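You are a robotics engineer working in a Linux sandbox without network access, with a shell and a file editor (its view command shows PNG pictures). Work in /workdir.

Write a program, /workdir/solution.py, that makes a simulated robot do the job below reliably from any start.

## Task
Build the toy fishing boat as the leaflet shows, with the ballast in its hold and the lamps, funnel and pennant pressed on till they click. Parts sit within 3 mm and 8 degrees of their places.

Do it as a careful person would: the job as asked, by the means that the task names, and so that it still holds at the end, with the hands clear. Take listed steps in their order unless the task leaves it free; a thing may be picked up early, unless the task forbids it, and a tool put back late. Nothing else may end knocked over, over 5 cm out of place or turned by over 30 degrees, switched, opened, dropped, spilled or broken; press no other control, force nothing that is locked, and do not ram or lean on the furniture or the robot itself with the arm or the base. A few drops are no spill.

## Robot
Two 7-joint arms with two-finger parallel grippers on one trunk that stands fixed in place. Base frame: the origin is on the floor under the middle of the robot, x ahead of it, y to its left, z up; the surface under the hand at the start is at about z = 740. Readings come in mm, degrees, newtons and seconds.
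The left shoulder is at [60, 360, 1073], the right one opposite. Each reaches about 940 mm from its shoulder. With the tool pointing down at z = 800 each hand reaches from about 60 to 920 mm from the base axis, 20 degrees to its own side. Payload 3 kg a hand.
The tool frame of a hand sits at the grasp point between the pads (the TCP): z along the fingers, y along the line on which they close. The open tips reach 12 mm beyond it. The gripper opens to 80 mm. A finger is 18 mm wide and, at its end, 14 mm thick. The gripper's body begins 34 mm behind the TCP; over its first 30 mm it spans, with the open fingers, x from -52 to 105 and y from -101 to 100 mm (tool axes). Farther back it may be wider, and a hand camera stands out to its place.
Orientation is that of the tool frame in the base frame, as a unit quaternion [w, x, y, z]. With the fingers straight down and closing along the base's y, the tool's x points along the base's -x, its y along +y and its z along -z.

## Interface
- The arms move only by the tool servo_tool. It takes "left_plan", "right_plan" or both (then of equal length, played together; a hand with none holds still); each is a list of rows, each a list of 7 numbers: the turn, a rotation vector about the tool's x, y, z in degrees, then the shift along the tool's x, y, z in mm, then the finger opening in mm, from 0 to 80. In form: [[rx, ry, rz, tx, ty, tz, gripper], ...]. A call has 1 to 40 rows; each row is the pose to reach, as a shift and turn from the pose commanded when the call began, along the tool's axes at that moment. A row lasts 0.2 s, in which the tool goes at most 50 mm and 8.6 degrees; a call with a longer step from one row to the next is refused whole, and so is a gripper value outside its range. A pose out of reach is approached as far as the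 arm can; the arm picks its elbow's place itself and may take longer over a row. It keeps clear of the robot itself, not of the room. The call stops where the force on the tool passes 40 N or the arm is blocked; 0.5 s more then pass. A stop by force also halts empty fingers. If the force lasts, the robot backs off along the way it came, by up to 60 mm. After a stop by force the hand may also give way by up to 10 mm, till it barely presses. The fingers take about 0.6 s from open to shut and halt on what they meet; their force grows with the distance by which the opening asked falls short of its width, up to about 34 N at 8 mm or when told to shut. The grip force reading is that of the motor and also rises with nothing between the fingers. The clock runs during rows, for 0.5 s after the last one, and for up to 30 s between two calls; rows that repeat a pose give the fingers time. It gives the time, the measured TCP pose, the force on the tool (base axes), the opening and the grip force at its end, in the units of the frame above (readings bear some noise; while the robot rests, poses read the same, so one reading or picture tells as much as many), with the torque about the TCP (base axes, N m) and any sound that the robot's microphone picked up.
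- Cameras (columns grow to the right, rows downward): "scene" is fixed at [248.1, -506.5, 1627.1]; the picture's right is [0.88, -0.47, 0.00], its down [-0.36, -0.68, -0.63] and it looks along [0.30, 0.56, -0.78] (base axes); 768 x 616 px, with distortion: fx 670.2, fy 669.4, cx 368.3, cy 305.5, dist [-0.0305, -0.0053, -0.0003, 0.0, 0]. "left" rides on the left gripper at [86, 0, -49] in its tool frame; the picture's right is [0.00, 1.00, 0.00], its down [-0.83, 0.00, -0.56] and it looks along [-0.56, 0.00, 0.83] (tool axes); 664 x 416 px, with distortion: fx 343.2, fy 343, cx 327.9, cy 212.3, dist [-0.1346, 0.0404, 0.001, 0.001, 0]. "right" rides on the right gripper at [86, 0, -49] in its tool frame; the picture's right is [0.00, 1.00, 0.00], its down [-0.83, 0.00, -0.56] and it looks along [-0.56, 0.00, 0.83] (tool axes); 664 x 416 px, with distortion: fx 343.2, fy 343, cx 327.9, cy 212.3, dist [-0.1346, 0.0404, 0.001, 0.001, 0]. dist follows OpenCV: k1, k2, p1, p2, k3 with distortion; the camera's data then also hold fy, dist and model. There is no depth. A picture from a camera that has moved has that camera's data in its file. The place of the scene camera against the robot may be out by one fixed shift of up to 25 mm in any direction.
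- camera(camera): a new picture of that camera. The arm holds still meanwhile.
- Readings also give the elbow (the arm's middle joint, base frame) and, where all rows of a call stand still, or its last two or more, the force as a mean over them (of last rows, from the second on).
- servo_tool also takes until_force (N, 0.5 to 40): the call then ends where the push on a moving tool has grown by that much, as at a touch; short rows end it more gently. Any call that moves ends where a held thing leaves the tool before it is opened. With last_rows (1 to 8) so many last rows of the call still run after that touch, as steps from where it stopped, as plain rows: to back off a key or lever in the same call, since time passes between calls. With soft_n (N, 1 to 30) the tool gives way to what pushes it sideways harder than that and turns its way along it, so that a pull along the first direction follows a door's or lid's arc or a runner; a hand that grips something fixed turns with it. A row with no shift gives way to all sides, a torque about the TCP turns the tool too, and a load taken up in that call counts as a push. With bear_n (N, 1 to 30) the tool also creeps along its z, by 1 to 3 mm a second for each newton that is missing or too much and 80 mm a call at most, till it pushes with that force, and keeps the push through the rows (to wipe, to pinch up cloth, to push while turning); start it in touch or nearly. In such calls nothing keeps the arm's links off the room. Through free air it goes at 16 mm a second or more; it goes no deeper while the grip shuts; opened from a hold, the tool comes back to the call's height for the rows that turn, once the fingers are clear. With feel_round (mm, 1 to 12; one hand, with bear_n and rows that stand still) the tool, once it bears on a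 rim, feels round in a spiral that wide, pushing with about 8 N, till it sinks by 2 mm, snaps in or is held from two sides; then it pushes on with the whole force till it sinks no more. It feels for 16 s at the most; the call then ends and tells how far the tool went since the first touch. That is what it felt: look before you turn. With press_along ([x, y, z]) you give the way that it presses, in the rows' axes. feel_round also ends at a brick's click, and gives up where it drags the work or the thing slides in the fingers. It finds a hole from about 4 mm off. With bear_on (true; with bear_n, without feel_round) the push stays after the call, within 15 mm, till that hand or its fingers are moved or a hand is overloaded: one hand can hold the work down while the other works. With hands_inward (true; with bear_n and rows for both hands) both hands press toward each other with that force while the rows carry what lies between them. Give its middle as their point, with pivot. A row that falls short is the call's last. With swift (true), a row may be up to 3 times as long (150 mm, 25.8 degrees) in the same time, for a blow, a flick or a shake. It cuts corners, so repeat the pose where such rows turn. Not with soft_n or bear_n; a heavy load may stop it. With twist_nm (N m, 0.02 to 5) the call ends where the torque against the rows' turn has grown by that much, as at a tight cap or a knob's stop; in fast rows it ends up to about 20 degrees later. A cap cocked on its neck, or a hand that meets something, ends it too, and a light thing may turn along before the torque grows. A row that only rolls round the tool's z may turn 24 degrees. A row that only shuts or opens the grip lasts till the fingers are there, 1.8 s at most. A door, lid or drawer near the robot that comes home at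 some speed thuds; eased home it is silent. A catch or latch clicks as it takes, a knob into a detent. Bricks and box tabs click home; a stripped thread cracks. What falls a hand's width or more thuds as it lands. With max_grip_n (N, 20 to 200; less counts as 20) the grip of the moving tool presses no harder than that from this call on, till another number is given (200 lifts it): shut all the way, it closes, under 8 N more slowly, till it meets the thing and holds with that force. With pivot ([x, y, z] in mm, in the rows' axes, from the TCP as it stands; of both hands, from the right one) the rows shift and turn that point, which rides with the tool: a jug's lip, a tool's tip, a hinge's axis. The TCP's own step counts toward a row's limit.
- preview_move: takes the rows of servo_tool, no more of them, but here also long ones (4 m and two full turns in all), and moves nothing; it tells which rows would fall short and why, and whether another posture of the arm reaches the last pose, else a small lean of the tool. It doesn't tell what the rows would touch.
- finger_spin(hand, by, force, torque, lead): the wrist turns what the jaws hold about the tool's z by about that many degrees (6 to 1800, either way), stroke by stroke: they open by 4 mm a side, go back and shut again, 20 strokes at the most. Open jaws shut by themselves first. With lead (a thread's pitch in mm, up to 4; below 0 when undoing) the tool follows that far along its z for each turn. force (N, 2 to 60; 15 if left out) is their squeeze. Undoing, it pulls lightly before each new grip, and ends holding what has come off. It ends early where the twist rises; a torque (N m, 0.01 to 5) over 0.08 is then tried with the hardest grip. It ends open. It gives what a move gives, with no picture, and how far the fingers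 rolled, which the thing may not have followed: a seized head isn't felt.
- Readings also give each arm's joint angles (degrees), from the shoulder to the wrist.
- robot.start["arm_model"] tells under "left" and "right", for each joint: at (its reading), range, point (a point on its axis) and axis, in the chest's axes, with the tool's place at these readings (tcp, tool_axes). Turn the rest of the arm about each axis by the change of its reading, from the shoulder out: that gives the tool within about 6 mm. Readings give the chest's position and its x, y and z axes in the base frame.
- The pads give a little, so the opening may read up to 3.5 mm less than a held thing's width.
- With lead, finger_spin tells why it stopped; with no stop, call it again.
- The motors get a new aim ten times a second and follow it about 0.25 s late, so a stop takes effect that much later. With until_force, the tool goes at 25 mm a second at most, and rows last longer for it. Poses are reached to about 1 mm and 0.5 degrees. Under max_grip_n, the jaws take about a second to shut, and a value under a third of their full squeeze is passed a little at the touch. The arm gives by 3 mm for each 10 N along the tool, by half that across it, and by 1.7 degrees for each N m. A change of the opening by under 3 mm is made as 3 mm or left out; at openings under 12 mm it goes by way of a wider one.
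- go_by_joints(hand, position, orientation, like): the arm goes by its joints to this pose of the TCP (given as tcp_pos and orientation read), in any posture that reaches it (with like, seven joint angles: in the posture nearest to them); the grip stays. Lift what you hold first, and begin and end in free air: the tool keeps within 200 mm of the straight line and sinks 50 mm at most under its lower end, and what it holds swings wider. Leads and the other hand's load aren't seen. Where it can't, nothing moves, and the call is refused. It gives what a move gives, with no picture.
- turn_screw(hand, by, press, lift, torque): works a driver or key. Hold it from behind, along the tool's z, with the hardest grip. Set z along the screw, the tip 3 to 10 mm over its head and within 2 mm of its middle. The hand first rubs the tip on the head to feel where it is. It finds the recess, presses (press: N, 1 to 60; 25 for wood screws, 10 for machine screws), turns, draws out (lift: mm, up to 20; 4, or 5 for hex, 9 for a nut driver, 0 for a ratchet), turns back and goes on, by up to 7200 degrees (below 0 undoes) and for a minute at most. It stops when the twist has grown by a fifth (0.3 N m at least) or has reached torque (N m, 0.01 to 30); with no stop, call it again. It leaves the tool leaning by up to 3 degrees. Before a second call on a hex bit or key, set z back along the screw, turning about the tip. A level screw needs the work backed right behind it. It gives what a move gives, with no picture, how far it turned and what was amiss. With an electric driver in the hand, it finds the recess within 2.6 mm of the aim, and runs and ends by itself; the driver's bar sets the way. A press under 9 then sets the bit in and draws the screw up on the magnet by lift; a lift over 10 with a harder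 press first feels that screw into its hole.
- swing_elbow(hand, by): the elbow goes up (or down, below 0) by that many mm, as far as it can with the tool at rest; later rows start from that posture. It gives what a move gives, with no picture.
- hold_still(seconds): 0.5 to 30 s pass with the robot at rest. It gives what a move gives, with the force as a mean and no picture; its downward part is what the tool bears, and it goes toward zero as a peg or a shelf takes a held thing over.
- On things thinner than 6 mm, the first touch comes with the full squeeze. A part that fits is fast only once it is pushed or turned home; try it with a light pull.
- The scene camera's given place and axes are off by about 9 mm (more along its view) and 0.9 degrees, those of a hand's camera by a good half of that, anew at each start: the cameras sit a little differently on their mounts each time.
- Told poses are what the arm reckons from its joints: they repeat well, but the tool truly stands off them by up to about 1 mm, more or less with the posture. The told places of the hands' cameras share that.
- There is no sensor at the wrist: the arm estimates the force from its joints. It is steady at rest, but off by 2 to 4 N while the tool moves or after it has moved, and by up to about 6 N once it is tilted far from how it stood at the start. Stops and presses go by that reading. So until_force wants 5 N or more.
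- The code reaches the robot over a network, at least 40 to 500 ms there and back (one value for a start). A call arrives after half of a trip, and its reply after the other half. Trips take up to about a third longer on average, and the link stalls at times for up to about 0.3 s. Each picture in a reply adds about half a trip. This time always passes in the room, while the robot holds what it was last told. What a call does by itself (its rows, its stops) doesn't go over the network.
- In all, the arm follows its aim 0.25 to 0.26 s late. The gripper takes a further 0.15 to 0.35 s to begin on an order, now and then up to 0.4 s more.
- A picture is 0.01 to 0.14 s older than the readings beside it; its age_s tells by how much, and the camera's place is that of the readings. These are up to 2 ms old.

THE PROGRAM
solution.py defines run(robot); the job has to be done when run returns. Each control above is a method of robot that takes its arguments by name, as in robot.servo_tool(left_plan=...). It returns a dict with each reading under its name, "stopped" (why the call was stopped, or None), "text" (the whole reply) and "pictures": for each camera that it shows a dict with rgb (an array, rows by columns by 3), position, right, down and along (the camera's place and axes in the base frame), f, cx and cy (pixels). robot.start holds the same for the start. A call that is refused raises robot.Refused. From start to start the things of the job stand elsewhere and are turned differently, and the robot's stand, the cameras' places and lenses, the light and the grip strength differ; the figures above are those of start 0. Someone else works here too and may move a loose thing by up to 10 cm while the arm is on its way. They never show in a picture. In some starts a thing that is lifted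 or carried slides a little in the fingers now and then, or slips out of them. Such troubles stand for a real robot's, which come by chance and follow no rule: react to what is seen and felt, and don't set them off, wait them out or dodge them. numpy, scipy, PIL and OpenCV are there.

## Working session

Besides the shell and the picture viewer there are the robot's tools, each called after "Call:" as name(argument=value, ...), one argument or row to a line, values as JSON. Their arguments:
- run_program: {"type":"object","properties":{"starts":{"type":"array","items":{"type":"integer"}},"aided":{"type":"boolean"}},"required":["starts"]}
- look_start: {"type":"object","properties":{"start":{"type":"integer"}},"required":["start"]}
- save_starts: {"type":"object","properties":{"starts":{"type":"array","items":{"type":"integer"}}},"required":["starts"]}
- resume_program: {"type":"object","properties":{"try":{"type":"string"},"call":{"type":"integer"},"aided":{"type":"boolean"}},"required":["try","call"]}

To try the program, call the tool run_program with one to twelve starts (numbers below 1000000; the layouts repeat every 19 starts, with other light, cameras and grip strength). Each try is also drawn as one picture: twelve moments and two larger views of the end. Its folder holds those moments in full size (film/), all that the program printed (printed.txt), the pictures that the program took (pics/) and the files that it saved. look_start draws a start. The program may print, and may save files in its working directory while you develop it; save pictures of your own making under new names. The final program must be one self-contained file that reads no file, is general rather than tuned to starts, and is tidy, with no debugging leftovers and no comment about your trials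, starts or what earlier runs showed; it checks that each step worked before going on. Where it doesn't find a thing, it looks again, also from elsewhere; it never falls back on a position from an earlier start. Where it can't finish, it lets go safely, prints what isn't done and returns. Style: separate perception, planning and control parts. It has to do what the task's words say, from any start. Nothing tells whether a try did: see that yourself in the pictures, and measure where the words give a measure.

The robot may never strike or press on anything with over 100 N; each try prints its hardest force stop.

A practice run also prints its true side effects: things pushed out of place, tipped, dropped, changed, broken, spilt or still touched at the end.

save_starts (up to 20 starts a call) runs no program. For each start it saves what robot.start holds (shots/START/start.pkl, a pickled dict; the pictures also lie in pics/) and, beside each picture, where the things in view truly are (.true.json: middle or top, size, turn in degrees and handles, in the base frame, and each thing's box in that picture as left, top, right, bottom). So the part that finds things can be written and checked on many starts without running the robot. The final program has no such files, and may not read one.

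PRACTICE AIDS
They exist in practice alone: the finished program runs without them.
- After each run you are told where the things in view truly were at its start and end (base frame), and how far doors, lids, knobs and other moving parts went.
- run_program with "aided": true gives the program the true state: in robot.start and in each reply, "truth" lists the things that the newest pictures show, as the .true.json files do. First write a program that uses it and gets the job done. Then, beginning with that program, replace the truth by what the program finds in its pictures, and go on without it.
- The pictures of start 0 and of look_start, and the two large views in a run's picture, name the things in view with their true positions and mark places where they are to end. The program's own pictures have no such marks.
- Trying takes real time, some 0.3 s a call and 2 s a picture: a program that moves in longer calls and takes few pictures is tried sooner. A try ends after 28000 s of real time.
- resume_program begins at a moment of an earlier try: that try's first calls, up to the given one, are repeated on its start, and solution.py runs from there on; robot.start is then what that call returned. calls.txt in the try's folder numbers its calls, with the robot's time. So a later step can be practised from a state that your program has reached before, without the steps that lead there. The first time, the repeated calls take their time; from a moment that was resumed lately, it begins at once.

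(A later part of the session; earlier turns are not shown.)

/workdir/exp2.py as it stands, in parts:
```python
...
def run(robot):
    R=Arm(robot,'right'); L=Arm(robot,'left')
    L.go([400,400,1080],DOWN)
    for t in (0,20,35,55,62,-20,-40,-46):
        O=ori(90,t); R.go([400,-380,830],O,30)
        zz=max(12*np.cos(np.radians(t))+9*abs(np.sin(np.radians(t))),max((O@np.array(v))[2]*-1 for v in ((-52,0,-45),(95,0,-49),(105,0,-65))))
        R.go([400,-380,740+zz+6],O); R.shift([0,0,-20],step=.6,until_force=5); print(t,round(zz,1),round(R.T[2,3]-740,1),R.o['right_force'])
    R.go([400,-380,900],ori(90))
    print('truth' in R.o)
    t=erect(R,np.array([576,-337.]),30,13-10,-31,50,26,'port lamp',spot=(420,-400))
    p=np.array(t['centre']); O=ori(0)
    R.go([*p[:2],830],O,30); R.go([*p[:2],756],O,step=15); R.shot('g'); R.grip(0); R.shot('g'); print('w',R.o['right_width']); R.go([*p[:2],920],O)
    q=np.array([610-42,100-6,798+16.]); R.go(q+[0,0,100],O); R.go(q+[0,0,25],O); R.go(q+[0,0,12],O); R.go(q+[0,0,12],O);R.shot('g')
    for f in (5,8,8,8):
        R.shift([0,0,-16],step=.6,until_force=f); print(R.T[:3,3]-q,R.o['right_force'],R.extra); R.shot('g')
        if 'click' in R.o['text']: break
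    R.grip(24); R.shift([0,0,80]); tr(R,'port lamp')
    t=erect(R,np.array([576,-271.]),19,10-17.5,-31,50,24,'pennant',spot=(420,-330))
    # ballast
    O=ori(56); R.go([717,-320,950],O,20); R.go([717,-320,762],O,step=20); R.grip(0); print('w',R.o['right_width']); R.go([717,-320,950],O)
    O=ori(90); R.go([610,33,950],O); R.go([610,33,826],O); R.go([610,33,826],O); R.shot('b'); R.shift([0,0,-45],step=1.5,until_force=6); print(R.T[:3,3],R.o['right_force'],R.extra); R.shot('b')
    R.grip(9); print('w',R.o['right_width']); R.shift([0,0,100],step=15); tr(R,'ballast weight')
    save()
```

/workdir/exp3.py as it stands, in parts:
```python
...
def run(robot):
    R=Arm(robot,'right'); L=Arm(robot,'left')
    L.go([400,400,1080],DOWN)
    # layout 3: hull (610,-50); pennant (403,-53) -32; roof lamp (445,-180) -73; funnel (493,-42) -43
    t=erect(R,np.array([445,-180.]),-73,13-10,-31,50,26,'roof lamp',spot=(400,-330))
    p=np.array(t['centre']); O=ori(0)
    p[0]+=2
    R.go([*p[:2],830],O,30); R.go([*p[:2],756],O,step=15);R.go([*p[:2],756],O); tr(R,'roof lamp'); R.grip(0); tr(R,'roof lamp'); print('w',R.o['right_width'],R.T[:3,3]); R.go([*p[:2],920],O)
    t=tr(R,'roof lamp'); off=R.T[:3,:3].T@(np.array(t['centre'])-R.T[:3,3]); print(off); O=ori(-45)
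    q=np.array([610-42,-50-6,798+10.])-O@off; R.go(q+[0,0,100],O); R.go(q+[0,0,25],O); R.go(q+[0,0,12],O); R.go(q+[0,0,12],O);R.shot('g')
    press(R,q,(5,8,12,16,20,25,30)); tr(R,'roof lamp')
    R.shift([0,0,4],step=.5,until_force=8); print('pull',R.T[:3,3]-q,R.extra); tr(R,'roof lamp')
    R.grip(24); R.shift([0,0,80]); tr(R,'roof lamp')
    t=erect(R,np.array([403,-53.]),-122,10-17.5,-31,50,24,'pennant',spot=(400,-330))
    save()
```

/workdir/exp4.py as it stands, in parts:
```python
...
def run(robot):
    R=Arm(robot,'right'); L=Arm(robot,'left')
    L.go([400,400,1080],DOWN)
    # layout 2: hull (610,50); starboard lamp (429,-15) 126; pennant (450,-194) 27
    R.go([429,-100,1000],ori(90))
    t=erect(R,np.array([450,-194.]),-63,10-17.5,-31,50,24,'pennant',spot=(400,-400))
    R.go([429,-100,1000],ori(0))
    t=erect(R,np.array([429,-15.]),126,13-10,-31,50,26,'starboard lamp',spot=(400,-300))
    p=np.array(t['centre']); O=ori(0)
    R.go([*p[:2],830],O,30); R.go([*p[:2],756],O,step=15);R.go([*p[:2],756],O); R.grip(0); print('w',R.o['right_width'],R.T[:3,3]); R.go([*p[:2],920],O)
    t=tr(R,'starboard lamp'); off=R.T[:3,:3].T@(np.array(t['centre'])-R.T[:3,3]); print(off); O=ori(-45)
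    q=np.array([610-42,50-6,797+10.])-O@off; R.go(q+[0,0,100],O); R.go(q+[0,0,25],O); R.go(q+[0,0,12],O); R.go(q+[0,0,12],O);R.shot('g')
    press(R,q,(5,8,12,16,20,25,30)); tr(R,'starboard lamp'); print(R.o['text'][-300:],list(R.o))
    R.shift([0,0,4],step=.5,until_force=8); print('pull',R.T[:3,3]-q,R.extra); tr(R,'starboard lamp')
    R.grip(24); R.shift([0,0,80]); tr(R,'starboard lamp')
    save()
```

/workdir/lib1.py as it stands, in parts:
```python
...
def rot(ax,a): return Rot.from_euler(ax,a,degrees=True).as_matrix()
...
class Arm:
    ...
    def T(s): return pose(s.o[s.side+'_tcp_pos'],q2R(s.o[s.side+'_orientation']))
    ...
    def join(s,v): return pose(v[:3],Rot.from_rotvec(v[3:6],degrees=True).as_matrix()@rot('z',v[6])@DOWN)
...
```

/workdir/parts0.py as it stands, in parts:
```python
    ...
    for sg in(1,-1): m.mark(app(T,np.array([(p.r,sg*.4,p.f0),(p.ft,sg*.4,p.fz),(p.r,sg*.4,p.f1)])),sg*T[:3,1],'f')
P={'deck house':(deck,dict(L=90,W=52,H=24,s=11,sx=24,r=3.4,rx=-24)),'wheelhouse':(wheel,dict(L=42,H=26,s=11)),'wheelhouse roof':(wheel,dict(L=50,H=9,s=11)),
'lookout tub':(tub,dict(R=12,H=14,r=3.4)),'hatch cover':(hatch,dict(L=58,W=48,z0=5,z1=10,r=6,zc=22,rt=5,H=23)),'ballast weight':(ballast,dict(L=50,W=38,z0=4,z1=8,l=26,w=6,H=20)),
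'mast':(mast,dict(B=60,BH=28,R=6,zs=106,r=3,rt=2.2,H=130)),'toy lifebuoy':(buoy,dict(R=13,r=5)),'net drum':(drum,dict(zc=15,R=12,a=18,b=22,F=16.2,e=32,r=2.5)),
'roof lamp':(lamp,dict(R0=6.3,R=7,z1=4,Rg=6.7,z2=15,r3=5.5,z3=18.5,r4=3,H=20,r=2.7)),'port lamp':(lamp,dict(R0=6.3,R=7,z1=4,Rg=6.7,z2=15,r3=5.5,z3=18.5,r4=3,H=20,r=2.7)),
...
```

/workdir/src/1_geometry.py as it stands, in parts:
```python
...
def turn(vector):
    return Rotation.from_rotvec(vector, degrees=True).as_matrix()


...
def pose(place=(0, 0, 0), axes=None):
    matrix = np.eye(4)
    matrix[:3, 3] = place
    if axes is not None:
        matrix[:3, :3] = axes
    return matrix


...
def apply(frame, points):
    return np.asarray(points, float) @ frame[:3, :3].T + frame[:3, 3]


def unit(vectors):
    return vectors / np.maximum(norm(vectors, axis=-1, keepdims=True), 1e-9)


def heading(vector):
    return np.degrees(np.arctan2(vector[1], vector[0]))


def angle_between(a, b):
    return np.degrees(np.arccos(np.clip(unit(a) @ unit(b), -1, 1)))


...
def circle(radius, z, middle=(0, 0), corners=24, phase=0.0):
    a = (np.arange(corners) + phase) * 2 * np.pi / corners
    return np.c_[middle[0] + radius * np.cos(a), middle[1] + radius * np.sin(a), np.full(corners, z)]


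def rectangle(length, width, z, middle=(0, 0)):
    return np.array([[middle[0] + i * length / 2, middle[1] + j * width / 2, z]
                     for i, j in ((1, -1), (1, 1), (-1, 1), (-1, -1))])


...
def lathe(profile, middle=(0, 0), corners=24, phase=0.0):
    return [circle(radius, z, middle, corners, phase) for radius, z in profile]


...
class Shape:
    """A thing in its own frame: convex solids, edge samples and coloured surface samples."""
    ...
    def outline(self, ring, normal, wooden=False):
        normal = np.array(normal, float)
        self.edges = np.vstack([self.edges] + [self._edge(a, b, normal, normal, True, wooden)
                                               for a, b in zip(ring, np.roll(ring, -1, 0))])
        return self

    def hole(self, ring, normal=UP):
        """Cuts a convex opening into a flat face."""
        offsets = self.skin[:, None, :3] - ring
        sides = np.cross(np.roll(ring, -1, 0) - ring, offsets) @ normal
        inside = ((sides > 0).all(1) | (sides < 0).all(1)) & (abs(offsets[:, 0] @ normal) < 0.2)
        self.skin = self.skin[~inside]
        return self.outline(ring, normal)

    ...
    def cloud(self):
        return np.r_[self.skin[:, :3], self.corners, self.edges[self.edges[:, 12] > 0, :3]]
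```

View /workdir/v/a.png

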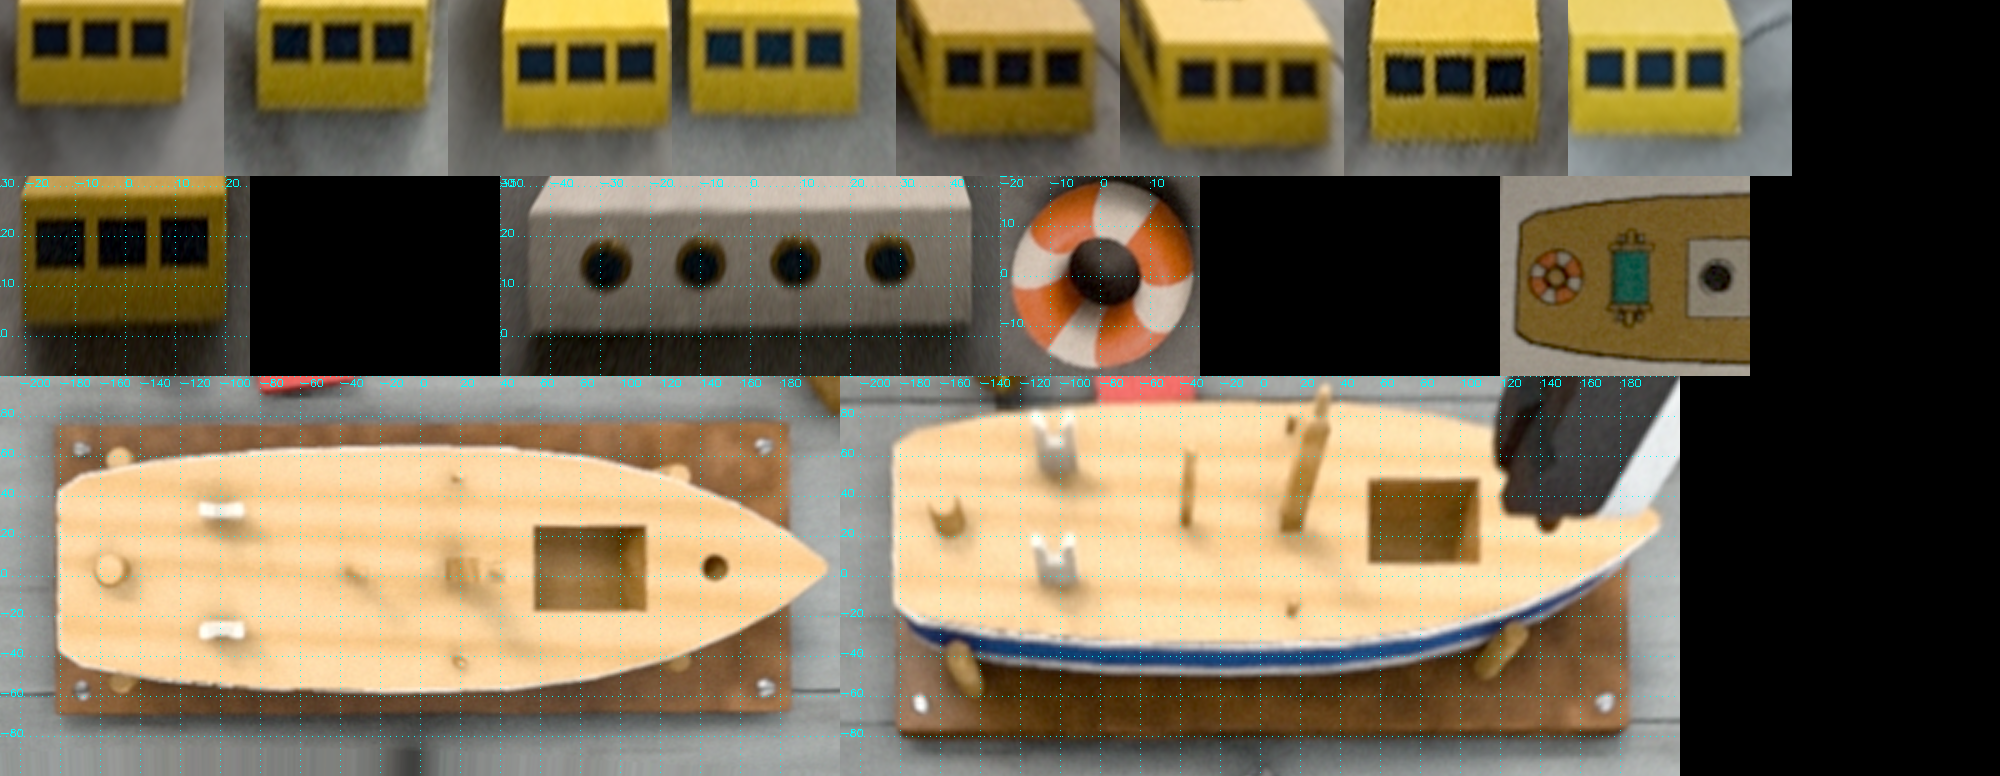

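```bash
cd /workdir; cat > src/2_kit.py <<'E'
# ======================================================================================
# The kit, as the leaflet shows it
# ======================================================================================

TABLE_Z = 740.0
DECK_HEIGHT = 57.0
COLOURS = ('table', 'white', 'black', 'steel', 'red', 'orange', 'yellow', 'brass', 'wood', 'brown',
           'green', 'teal', 'blue', 'paper')

# The hull's frame lies in the deck: x to the bow, y to port.
DECK_RIM = ((176.5, 0), (158.4, 14.6), (135.2, 27.8), (105.2, 39.8), (70.2, 48.8), (30.2, 53.9), (-19.8, 54.9),
            (-75.5, 53.6), (-129.4, 49.0), (-163.8, 42.6), (-174.9, 36.2))
HOLD_X, MAST_X, POST_X, PIN_X, FORK_X, BOLLARD_X, PEG_Y = 67.0, 124.0, 6.0, -42.0, -100.0, -150.0, 42.0
HOLD_DEPTH, MAST_DEPTH, MAST_SHOULDER, MAST_LENGTH = 28.0, 22.0, 96.0, 122.0


def hull_shape():
    rim = np.array(DECK_RIM + tuple((x, -y) for x, y in DECK_RIM[:0:-1]))
    rings = [np.c_[rim, np.full(len(rim), z)] for z in (-45, -22, -2, 0)]
    hull = Shape(3.0).add(rings, ('black', 'blue', 'wood'), edges=False)
    body = hull.solids.pop()
    around_hold = ((1, 0, 0, HOLD_X - 26), (-1, 0, 0, -HOLD_X - 26), (0, 1, 0, -20), (0, -1, 0, -20))
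    hull.solids += [np.r_[body, [plane]] for plane in around_hold]
    hull.outline(rings[-1], UP, wooden=True).hole(rectangle(52, 40, 0, (HOLD_X, 0)))
    hull.spacing = 1.5
    hull.hole(circle(6.5, 0, (MAST_X, 0)))
    hull.add(box(10, 10, 0, 56.5, (POST_X, 0)) + [rectangle(7, 7, 58.5, (POST_X, 0))], 'wood')
    for x, y, radius, bottom, top in ((POST_X, 0, 2.5, 58.5, 68), (PIN_X, 0, 3, 0, 42), (POST_X, PEG_Y, 2.5, 0, 8.5),
                                      (POST_X, -PEG_Y, 2.5, 0, 8.5), (BOLLARD_X, 0, 7.5, 0, 14.5)):
        hull.add(lathe(((radius, bottom), (radius, top - 1), (radius - 1, top)), (x, y), 16), 'wood')
    for y, dx in product((-26, 26), (-6.5, 6.5)):
        hull.add(box(5, 5, 0, 25.3, (FORK_X + dx, y)), 'white', edges=False)
    return hull


def stand_shape():
    stand = Shape(5.0).add(box(368, 144, -DECK_HEIGHT, -45), 'brown')
    for (x, y), side in product(((-145, 53), (118, 44)), (-1, 1)):
        stand.add(lathe(((6.5, -45), (6.5, -8)), (x, side * y), 8), 'wood')
    return stand


def leaflet_shape():
    """The folded card, from the middle of its front foot, x away from the reader."""
    gable = np.array([(0, 0), (193, 0), (98, 265), (95, 265)], float)
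    return Shape(9.0).add([np.c_[gable[:, 0], np.full(4, y), gable[:, 1]] for y in (210, -210)], 'paper')


def block_shape():
    return Shape().add(box(60, 60, 0, 28), 'wood').hole(circle(7, 28))


def ballast_shape():
    return Shape().add(box(50, 38, 0, 7.5), 'steel').add(box(24, 5.6, 7.5, 20), 'steel')


def hatch_shape():
    hatch = Shape().add(box(50, 38, 0, 5), 'green', edges=False).add(box(58, 48, 5, 10), 'green')
    return hatch.add(lathe(((6, 10), (6, 22), (5, 23))), 'wood')


def lamp_shape(colour):
    profile = ((6.3, 0), (7, 1), (7, 3.7), (7, 15.2), (5.5, 18.3), (2.7, 19.8))
    return Shape(1.0).add(lathe(profile), ('brass',) * 2 + (colour,) * 3).hole(circle(3, 0), -UP)


def lifebuoy_shape():
    buoy = Shape(1.5)
    a = np.radians(np.arange(17) * 22.5 - 90)
    buoy.add(lathe(np.c_[13 + 5 * np.cos(a), 5 + 5 * np.sin(a)]), 'orange', convex=False, buried=(16,))
    buoy.skin[heading(buoy.skin.T) % 90 > 54, 6] = COLOURS.index('white')
    for yaw in range(0, 360, 30):
        piece = Shape().add(lathe(((4.5, -3), (4.5, 3)), corners=8), 'orange',
                            pose(axes=rot('z', yaw)) @ pose((13, 0, 5), rot('x', 90)), edges=False)
        buoy.solids += piece.solids
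    return buoy


def drum_shape():
    axle = pose((0, 0, 15), rot('x', 90))
    drum = Shape(1.5).add(lathe(((12.5, -18), (12.5, 18))), 'teal', axle)
    for a, b in ((-22, -18), (18, 22)):
        drum.add(lathe(((16.2, a), (16.2, b)), corners=8, phase=0.5), 'wood', axle)
    for a, b in ((-32, -22), (22, 32)):
        drum.add(lathe(((3, a), (3, b)), corners=16), 'brass', axle)
    return drum


def house_shape():
    house = Shape().add(box(90, 52, 0, 24), 'white')
    for z, normal in ((24, UP), (0, -UP)):
        house.hole(rectangle(11.3, 11.3, z, (23, 0)), normal).hole(circle(3.75, z, (-25, 0)), normal)
    for x, side in product((-28.5, -9.5, 9.5, 28.5), (-1, 1)):
        wall = pose((x, 26 * side, 13.5), rot('x', -90 * side))
        house.hole(apply(wall, circle(5, 0)), wall[:3, 2])
    return house


def slab_shape(side, height, colour):
    slab = Shape().add(box(side, side, 0, height), colour)
    return slab.hole(rectangle(11.4, 11.4, height)).hole(rectangle(11.4, 11.4, 0), -UP)


def wheelhouse_shape():
    wheelhouse = slab_shape(42, 26, 'yellow')
    for yaw, along in product(range(0, 360, 90), (-12.5, 0, 12.5)):
        wall = pose(axes=rot('z', yaw)) @ pose((21, along, 17.2), rot('y', 90))
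        wheelhouse.hole(apply(wall, rectangle(9.5, 9.5, 0)), wall[:3, 2])
    return wheelhouse


def funnel_shape():
    profile = ((12, 0), (12, 20.3), (12, 28.4), (12, 37), (11, 38))
    return Shape(1.5).add(lathe(profile), ('black', 'white', 'black', 'black')).hole(circle(3.5, 0), -UP)


def mast_shape():
    mast = Shape(1.5).add(lathe(((5, 0), (6, 1), (6, MAST_SHOULDER))), 'brown')
    return mast.add(lathe(((3, MAST_SHOULDER), (3, MAST_LENGTH - 1), (2.2, MAST_LENGTH))), 'brown')


def tub_shape():
    tub = Shape(1.2).add(lathe(((12, 0), (12, 14))), 'white')
    return tub.hole(circle(3.45, 14)).hole(circle(3.45, 0), -UP)


def pennant_shape():
    pennant = Shape(1.0).add(lathe(((6.8, 0), (7.5, 1), (7.5, 12), (3.6, 15))), 'brass')
    pennant.add(lathe(((3.5, 15), (3.5, 34), (2.7, 35)), corners=16), 'brass').hole(circle(3.3, 0), -UP)
    flag = ((3.5, 16.3), (33.8, 24.8), (3.5, 32.8))
    return pennant.add([[(x, y, z) for x, z in flag] for y in (0.6, -0.6)], 'red')


@dataclass(eq=False)
class Grip:
    """Where the pads may take a part, in its frame."""
    point: tuple
    width: float
    across: tuple = None        # the line on which the fingers close, or
    around: tuple = (0, 0, 1)   # the axis of a round place, which they may close on from any side
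    floor: float = 0.0          # how low the fingertips may go on the upright part


@dataclass(eq=False)
class Part:
    name: str
    shape: Shape
    colour: str                 # the colour to look for it by
    seat: tuple                 # its place on the hull, or on the mast
    lead: float                 # how far above the seat it begins to engage
    turns: int                  # how many turns about its z look alike; 0 if it is round
    grips: tuple
    sides: tuple = ()           # its directions that may point up when it doesn't stand upright
    snaps: bool = False
    on_mast: bool = False
    rests: list = field(init=False)

    def __post_init__(self):
        self.rests = [np.eye(4)] + [self.lying(np.array(up, float)) for up in self.sides]

    def lying(self, up):
        """Its pose on a surface at z = 0, with this direction up."""
        axis = np.cross(up, UP) if abs(unit(up)[2]) < 0.999 else np.array([1.0, 0, 0])
        axes = turn(unit(axis) * angle_between(up, UP))
        return pose(-(self.shape.corners @ axes[2]).min() * UP, axes)

    @property
    def middle(self):
        return (self.shape.corners.min(0) + self.shape.corners.max(0)) / 2


def kit():
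    """The loose parts, in the leaflet's order."""
    x, y, z = (1, 0, 0), (0, 1, 0), (0, 0, 1)
    lamp_grips = (Grip((0, 0, 11), 14, floor=2), Grip((0, 0, 10), 20, z))

    def lamp(name, colour, seat):
        return Part(name, lamp_shape(colour), colour, seat, 9, 0, lamp_grips, (x,), snaps=True)

    return [
        Part('ballast', ballast_shape(), 'steel', (HOLD_X, 0, -HOLD_DEPTH), HOLD_DEPTH, 2,
             (Grip((0, 0, 17), 5.6, y, floor=9), Grip((0, 0, 4), 38, y), Grip((0, 0, 4), 50, x))),
        lamp('starboard lamp', 'green', (POST_X, -PEG_Y, 0)),
        lamp('port lamp', 'red', (POST_X, PEG_Y, 0)),
        Part('hatch cover', hatch_shape(), 'green', (HOLD_X, 0, -5), 5, 2, (Grip((0, 0, 19), 12, floor=11.5),)),
        Part('net drum', drum_shape(), 'teal', (FORK_X, 0, 2), 11.5, 2, (Grip((0, 0, 15), 25, around=y),)),
        Part('lifebuoy', lifebuoy_shape(), 'orange', (BOLLARD_X, 0, 0), 14.5, 4, (Grip((0, 0, 5), 36),)),
        Part('deck house', house_shape(), 'white', (POST_X - 23, 0, 0), 68, 1,
             tuple(Grip((along, 0, 21), 52, y) for along in (-6, -12, -18))),
        Part('funnel', funnel_shape(), 'black', (PIN_X, 0, 24), 18, 0,
             (Grip((0, 0, 24), 24), Grip((0, 0, 19), 38, z)), (x,), snaps=True),
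        Part('wheelhouse', wheelhouse_shape(), 'yellow', (POST_X, 0, 24), 44, 4,
             (Grip((0, 0, 18), 42, x), Grip((0, 0, 18), 42, y))),
        Part('roof', slab_shape(50, 9, 'red'), 'red', (POST_X, 0, 50), 18, 4,
             (Grip((0, 0, 5), 50, x), Grip((0, 0, 5), 50, y))),
        lamp('roof lamp', 'white', (POST_X, 0, 59)),
        Part('mast', mast_shape(), 'brown', (MAST_X, 0, -MAST_DEPTH), MAST_DEPTH, 0, (Grip((0, 0, 88), 12),)),
        Part('lookout tub', tub_shape(), 'white', (0, 0, MAST_SHOULDER), MAST_LENGTH - MAST_SHOULDER, 0,
             (Grip((0, 0, 9), 24),), on_mast=True),
        Part('pennant', pennant_shape(), 'brass', (0, 0, MAST_SHOULDER + 14), MAST_LENGTH - MAST_SHOULDER - 14, 1,
             (Grip((0, 0, 6), 15),), ((0.095, 0.98, -0.156), (0.095, -0.98, -0.156)), snaps=True, on_mast=True),
    ]


E
cat > dev_common.py <<'E'
import sys,pickle,time,json
import numpy as np, cv2
np.set_printoptions(suppress=True,linewidth=220,precision=2)
import glob
def load(n=9):
    src=''.join(open(f).read() for f in sorted(glob.glob('/workdir/src/[0-9]_*.py'))[:n])
    open('/workdir/dev/boat.py','w').write(src); sys.path.insert(0,'/workdir/dev'); import boat; return boat
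NAMES={'ballast':'ballast weight','lifebuoy':'toy lifebuoy','funnel':'ship funnel','roof':'wheelhouse roof'}
def true_pose(B,part,t):
    c=np.array(t['centre']); 
    if t['tilt']<45: T=B.pose(c,B.rot('z',t['yaw']))
    elif part.name=='pennant':
        R=part.rests[1][:3,:3]; R=B.rot('z',t['yaw']-B.heading(R[:,0]))@R; T=B.pose(c,R)
    else:
        R=part.rests[1][:3,:3]; R=B.rot('z',t['yaw']-B.heading(R[:,2]))@R; T=B.pose(c,R)
    return T@B.pose(-part.middle)
E
python - <<'E'
from dev_common import *
t=time.time(); B=load(2); K=B.kit(); h=B.hull_shape(); print(time.time()-t,len(h.edges),len(h.skin),len(B.stand_shape().cloud()),len(B.leaflet_shape().cloud()))
for p in K: print(p.name,len(p.shape.edges),len(p.shape.skin),len(p.shape.cloud()),[len(s) for s in p.shape.solids][:5])
print(K[-1].rests[1]); 
print(B.rot('y',99)@B.rot('z',84.5)); print(B.heading(K[-1].rests[1][:3,0])-B.heading(K[-1].rests[1][:3,2]))
E
```

```text
0.5904638767242432 1790 13900 5558 4940
ballast 276 1532 1824 [6, 6]
starboard lamp 792 1006 1222 [98]
port lamp 792 1006 1222 [98]
hatch cover 460 2999 3331 [6, 6, 50]
net drum 1264 3570 4130 [26, 10, 10, 18, 18]
lifebuoy 1248 1125 1533 [10, 10, 10, 10, 10]
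deck house 620 3805 4433 [6]
funnel 888 1631 1919 [50]
wheelhouse 508 1636 2152 [6]
roof 264 1636 1908 [6]
roof lamp 792 1006 1222 [98]
mast 2112 1929 2121 [50, 50]
lookout tub 480 1305 1545 [26]
pennant 1127 1987 2336 [74, 34, 5]
[[ 0.99 -0.11 -0.1   0.  ]
 [-0.11 -0.15 -0.98  0.  ]
 [ 0.1   0.98 -0.16  9.25]
 [ 0.    0.    0.    1.  ]]
[[-0.01  0.16  0.99]
 [ 1.    0.1   0.  ]
 [-0.09  0.98 -0.16]]
89.13089854833409
```

```bash
cd /workdir && ls -la && cat src/1_geometry.py
```

```text
total 116
drwxr-xr-x 10 agent agent 4096 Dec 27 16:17 .
drwxr-xr-x 22 root  root  4096 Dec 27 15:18 ..
drwxr-xr-x  2 agent agent 4096 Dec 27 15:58 data
drwxr-xr-x  2 agent agent 4096 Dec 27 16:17 dev
-rw-r--r--  1 agent agent  809 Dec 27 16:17 dev_common.py
-rw-r--r--  1 agent agent  429 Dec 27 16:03 exp1.py
-rw-r--r--  1 agent agent 2441 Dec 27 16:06 exp2.py
-rw-r--r--  1 agent agent 1998 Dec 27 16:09 exp3.py
-rw-r--r--  1 agent agent 2057 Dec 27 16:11 exp4.py
-rw-r--r--  1 agent agent 7228 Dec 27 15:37 fit0.py
-rw-r--r--  1 agent agent  874 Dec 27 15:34 geo0.py
-rw-r--r--  1 agent agent 1842 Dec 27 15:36 hull0.py
-rw-r--r--  1 agent agent 2483 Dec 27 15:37 hull1.py
-rw-r--r--  1 agent agent 1825 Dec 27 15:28 lib0.py
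-rw-r--r--  1 agent agent 3541 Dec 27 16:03 lib1.py
-rw-r--r--  1 agent agent  731 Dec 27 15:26 mont.py
-rw-r--r--  1 agent agent 1295 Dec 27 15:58 mos.py
-rw-r--r--  1 agent agent 4299 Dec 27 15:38 parts0.py
drwxr-xr-x  2 agent agent 4096 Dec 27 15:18 pics
-rw-r--r--  1 agent agent  583 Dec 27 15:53 run_survey.py
drwxr-xr-x 40 agent agent 4096 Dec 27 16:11 runs
drwxr-xr-x 21 agent agent 4096 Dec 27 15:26 shots
-rw-r--r--  1 agent agent 5598 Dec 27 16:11 solution.py
drwxr-xr-x  2 agent agent 4096 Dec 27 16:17 src
drwxr-xr-x  3 agent agent 4096 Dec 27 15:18 start0
drwxr-xr-x  2 agent agent 4096 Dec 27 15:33 v
"""Builds the toy fishing boat from its leaflet with two arms and their hand cameras.

The file has five parts: geometry, the kit's shapes, perception, planning and control.
Lengths are in mm, angles in degrees, forces in N; a pose is a 4 x 4 matrix.
"""
from dataclasses import dataclass, field
from itertools import product

import cv2
import numpy as np
from numpy.linalg import inv, norm
from scipy.spatial import cKDTree
from scipy.spatial.transform import Rotation

# ======================================================================================
# Geometry
# ======================================================================================

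UP = np.array([0.0, 0.0, 1.0])
DOWN = np.diag([-1.0, 1.0, -1.0])


def rot(axis, angle):
    """The rotation by an angle about 'x', 'y' or 'z'."""
    i, j = {'x': (1, 2), 'y': (2, 0), 'z': (0, 1)}[axis]
    c, s = np.cos(np.radians(angle)), np.sin(np.radians(angle))
    matrix = np.eye(3)
    matrix[i, i], matrix[i, j], matrix[j, i], matrix[j, j] = c, -s, s, c
    return matrix


def turn(vector):
    return Rotation.from_rotvec(vector, degrees=True).as_matrix()


def turn_of(matrix):
    return Rotation.from_matrix(matrix[..., :3, :3]).as_rotvec(degrees=True)


def pose(place=(0, 0, 0), axes=None):
    matrix = np.eye(4)
    matrix[:3, 3] = place
    if axes is not None:
        matrix[:3, :3] = axes
    return matrix


def twist(vector):
    """The pose made of a shift and a rotation vector."""
    return pose(vector[:3], turn(vector[3:]))


def twist_of(matrix):
    return np.r_[matrix[:3, 3], turn_of(matrix)]


def raised(frame, height):
    return pose(height * UP) @ frame


def apply(frame, points):
    return np.asarray(points, float) @ frame[:3, :3].T + frame[:3, 3]


def unit(vectors):
    return vectors / np.maximum(norm(vectors, axis=-1, keepdims=True), 1e-9)


def heading(vector):
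    return np.degrees(np.arctan2(vector[1], vector[0]))


def angle_between(a, b):
    return np.degrees(np.arccos(np.clip(unit(a) @ unit(b), -1, 1)))


def wrap(angle):
    return (angle + 180) % 360 - 180


def aim(yaw, tilt=0.0, roll=0.0):
    """Tool axes: fingers down, turned by yaw, the camera's side lifted by tilt."""
    return rot('z', yaw) @ rot('y', tilt) @ rot('x', roll) @ DOWN


def circle(radius, z, middle=(0, 0), corners=24, phase=0.0):
    a = (np.arange(corners) + phase) * 2 * np.pi / corners
    return np.c_[middle[0] + radius * np.cos(a), middle[1] + radius * np.sin(a), np.full(corners, z)]


def rectangle(length, width, z, middle=(0, 0)):
    return np.array([[middle[0] + i * length / 2, middle[1] + j * width / 2, z]
                     for i, j in ((1, -1), (1, 1), (-1, 1), (-1, -1))])


def box(length, width, bottom, top, middle=(0, 0)):
    return [rectangle(length, width, z, middle) for z in (bottom, top)]


def lathe(profile, middle=(0, 0), corners=24, phase=0.0):
    return [circle(radius, z, middle, corners, phase) for radius, z in profile]


def hidden(solids, eye, points, skin=0.1):
    """Which points lie behind one of the convex solids (rows of planes), seen from the eye."""
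    result = np.zeros(len(points), bool)
    for planes in solids:
        start = planes[:, :3] @ eye - planes[:, 3] + skin
        end = points @ planes[:, :3].T - planes[:, 3] + skin
        near = np.flatnonzero(~((start > 0) & (end > 0)).any(1) & ~result)
        end = end[near]
        cut = start / np.where(start == end, 1e-9, start - end)
        enters = np.where((start > 0) & (end <= 0), cut, 0).max(1, initial=0)
        leaves = np.where((start <= 0) & (end > 0), cut, 1).min(1, initial=1)
        result[near] = enters < leaves
    return result


def moved_solids(frame, solids):
    result = []
    for planes in solids:
        normals = planes[:, :3] @ frame[:3, :3].T
        result.append(np.c_[normals, planes[:, 3] + normals @ frame[:3, 3]])
    return result


class Shape:
    """A thing in its own frame: convex solids, edge samples and coloured surface samples."""

    def __init__(self, spacing=2.0):
        self.spacing = spacing
        self.solids, self.corners = [], np.zeros((0, 3))
        self.edges = np.zeros((0, 14))   # point, tangent, both normals, is sharp, is wood's rim
        self.skin = np.zeros((0, 7))     # point, normal, colour

    def _edge(self, a, b, normal_a, normal_b, sharp, wooden=False):
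        length = norm(b - a)
        count = max(1, round(length / self.spacing))
        points = a + (b - a) * ((np.arange(count) + 0.5) / count)[:, None]
        rest = np.r_[(b - a) / max(length, 1e-9), normal_a, normal_b, sharp, wooden]
        return np.c_[points, np.tile(rest, (count, 1))]

    def _cover(self, faces):
        """Spreads samples evenly over faces, each given as (corners, normal, colour)."""
        fans = [(np.array([c[0], c[i], c[i + 1]]), np.r_[normal, COLOURS.index(colour)])
                for c, normal, colour in faces for i in range(1, len(c) - 1)]
        triangles, data = np.array([f[0] for f in fans]), np.array([f[1] for f in fans])
        sides = triangles[:, 1:] - triangles[:, :1]
        area = np.cumsum(norm(np.cross(sides[:, 0], sides[:, 1]), axis=1) / 2)
        k = np.arange(int(area[-1] / self.spacing ** 2)) + 0.5
        which = np.searchsorted(area, k * self.spacing ** 2)
        share = (k[:, None] * [0.7548776662, 0.5698402910]) % 1
        share = np.where(share.sum(1, keepdims=True) > 1, 1 - share, share)
        points = triangles[which, 0] + (sides[which] * share[:, :, None]).sum(1)
        self.skin = np.r_[self.skin, np.c_[points, data[which]]]

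    def add(self, rings, colours, frame=None, edges=True, convex=True, buried=()):
        """Adds the solid through a stack of rings, with one colour or one for each band."""
        rings = apply(np.eye(4) if frame is None else frame, rings)
        bands, count = len(rings) - 1, rings.shape[1]
        colours = [colours] * bands if isinstance(colours, str) else colours
        ahead = np.roll(rings, -1, 1)
        normals = unit(np.cross(ahead[1:] - rings[:-1], rings[1:] - ahead[:-1]))
        up = unit(np.cross(rings[0], ahead[0]).sum(0))
        faces = [([rings[k, i], ahead[k, i], ahead[k + 1, i], rings[k + 1, i]], normals[k, i], colours[k])
                 for k in range(bands) for i in range(count)]
        if convex:
            faces += [(rings[0], -up, colours[0]), (rings[-1], up, colours[-1])]
            planes = np.array([np.r_[normal, normal @ corners[0]] for corners, normal, _ in faces])
            self.solids.append(planes[np.unique(planes.round(3), axis=0, return_index=True)[1]])
        self._cover(faces)
        self.corners = np.r_[self.corners, rings.reshape(-1, 3)]
        found = [self.edges]
        for k, i in product(range(bands + 1), range(count)) if edges else ():
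            below = normals[k - 1, i] if k or not convex else -up
            above = normals[k % bands, i] if k < bands or not convex else up
            painted = 0 < k < bands and colours[k - 1] != colours[k]
            if k not in buried:
                found.append(self._edge(rings[k, i], ahead[k, i], below, above, painted or below @ above < 0.5))
            if k < bands:
                left, right = normals[k, i - 1], normals[k, i]
                found.append(self._edge(rings[k, i], rings[k + 1, i], left, right, left @ right < 0.5))
        self.edges = np.vstack(found)
        return self

    def outline(self, ring, normal, wooden=False):
        normal = np.array(normal, float)
        self.edges = np.vstack([self.edges] + [self._edge(a, b, normal, normal, True, wooden)
                                               for a, b in zip(ring, np.roll(ring, -1, 0))])
        return self

    def hole(self, ring, normal=UP):
        """Cuts a convex opening into a flat face."""
        offsets = self.skin[:, None, :3] - ring
        sides = np.cross(np.roll(ring, -1, 0) - ring, offsets) @ normal
        inside = ((sides > 0).all(1) | (sides < 0).all(1)) & (abs(offsets[:, 0] @ normal) < 0.2)
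        self.skin = self.skin[~inside]
        return self.outline(ring, normal)

    def visible_edges(self, eye):
        """The edge samples that show from the eye, and which of them bound the thing's image."""
        sight = unit(eye - self.edges[:, :3])
        a, b = (sight * self.edges[:, 6:9]).sum(1), (sight * self.edges[:, 9:12]).sum(1)
        index = np.flatnonzero(np.where(self.edges[:, 12] > 0, np.maximum(a, b) > 0.1, a * b < 0))
        index = index[~hidden(self.solids, eye, self.edges[index, :3])]
        return self.edges[index], (a * b < 0)[index]

    def visible_skin(self, eye, most=400):
        """Surface samples that face the eye, and how squarely they do."""
        skin = self.skin[::1 + len(self.skin) // (3 * most)]
        facing = (unit(eye - skin[:, :3]) * skin[:, 3:6]).sum(1)
        index = np.flatnonzero(facing > 0.15)
        index = index[~hidden(self.solids, eye, skin[index, :3])]
        return skin[index], facing[index]

    def cloud(self):
        return np.r_[self.skin[:, :3], self.corners, self.edges[self.edges[:, 12] > 0, :3]]
```

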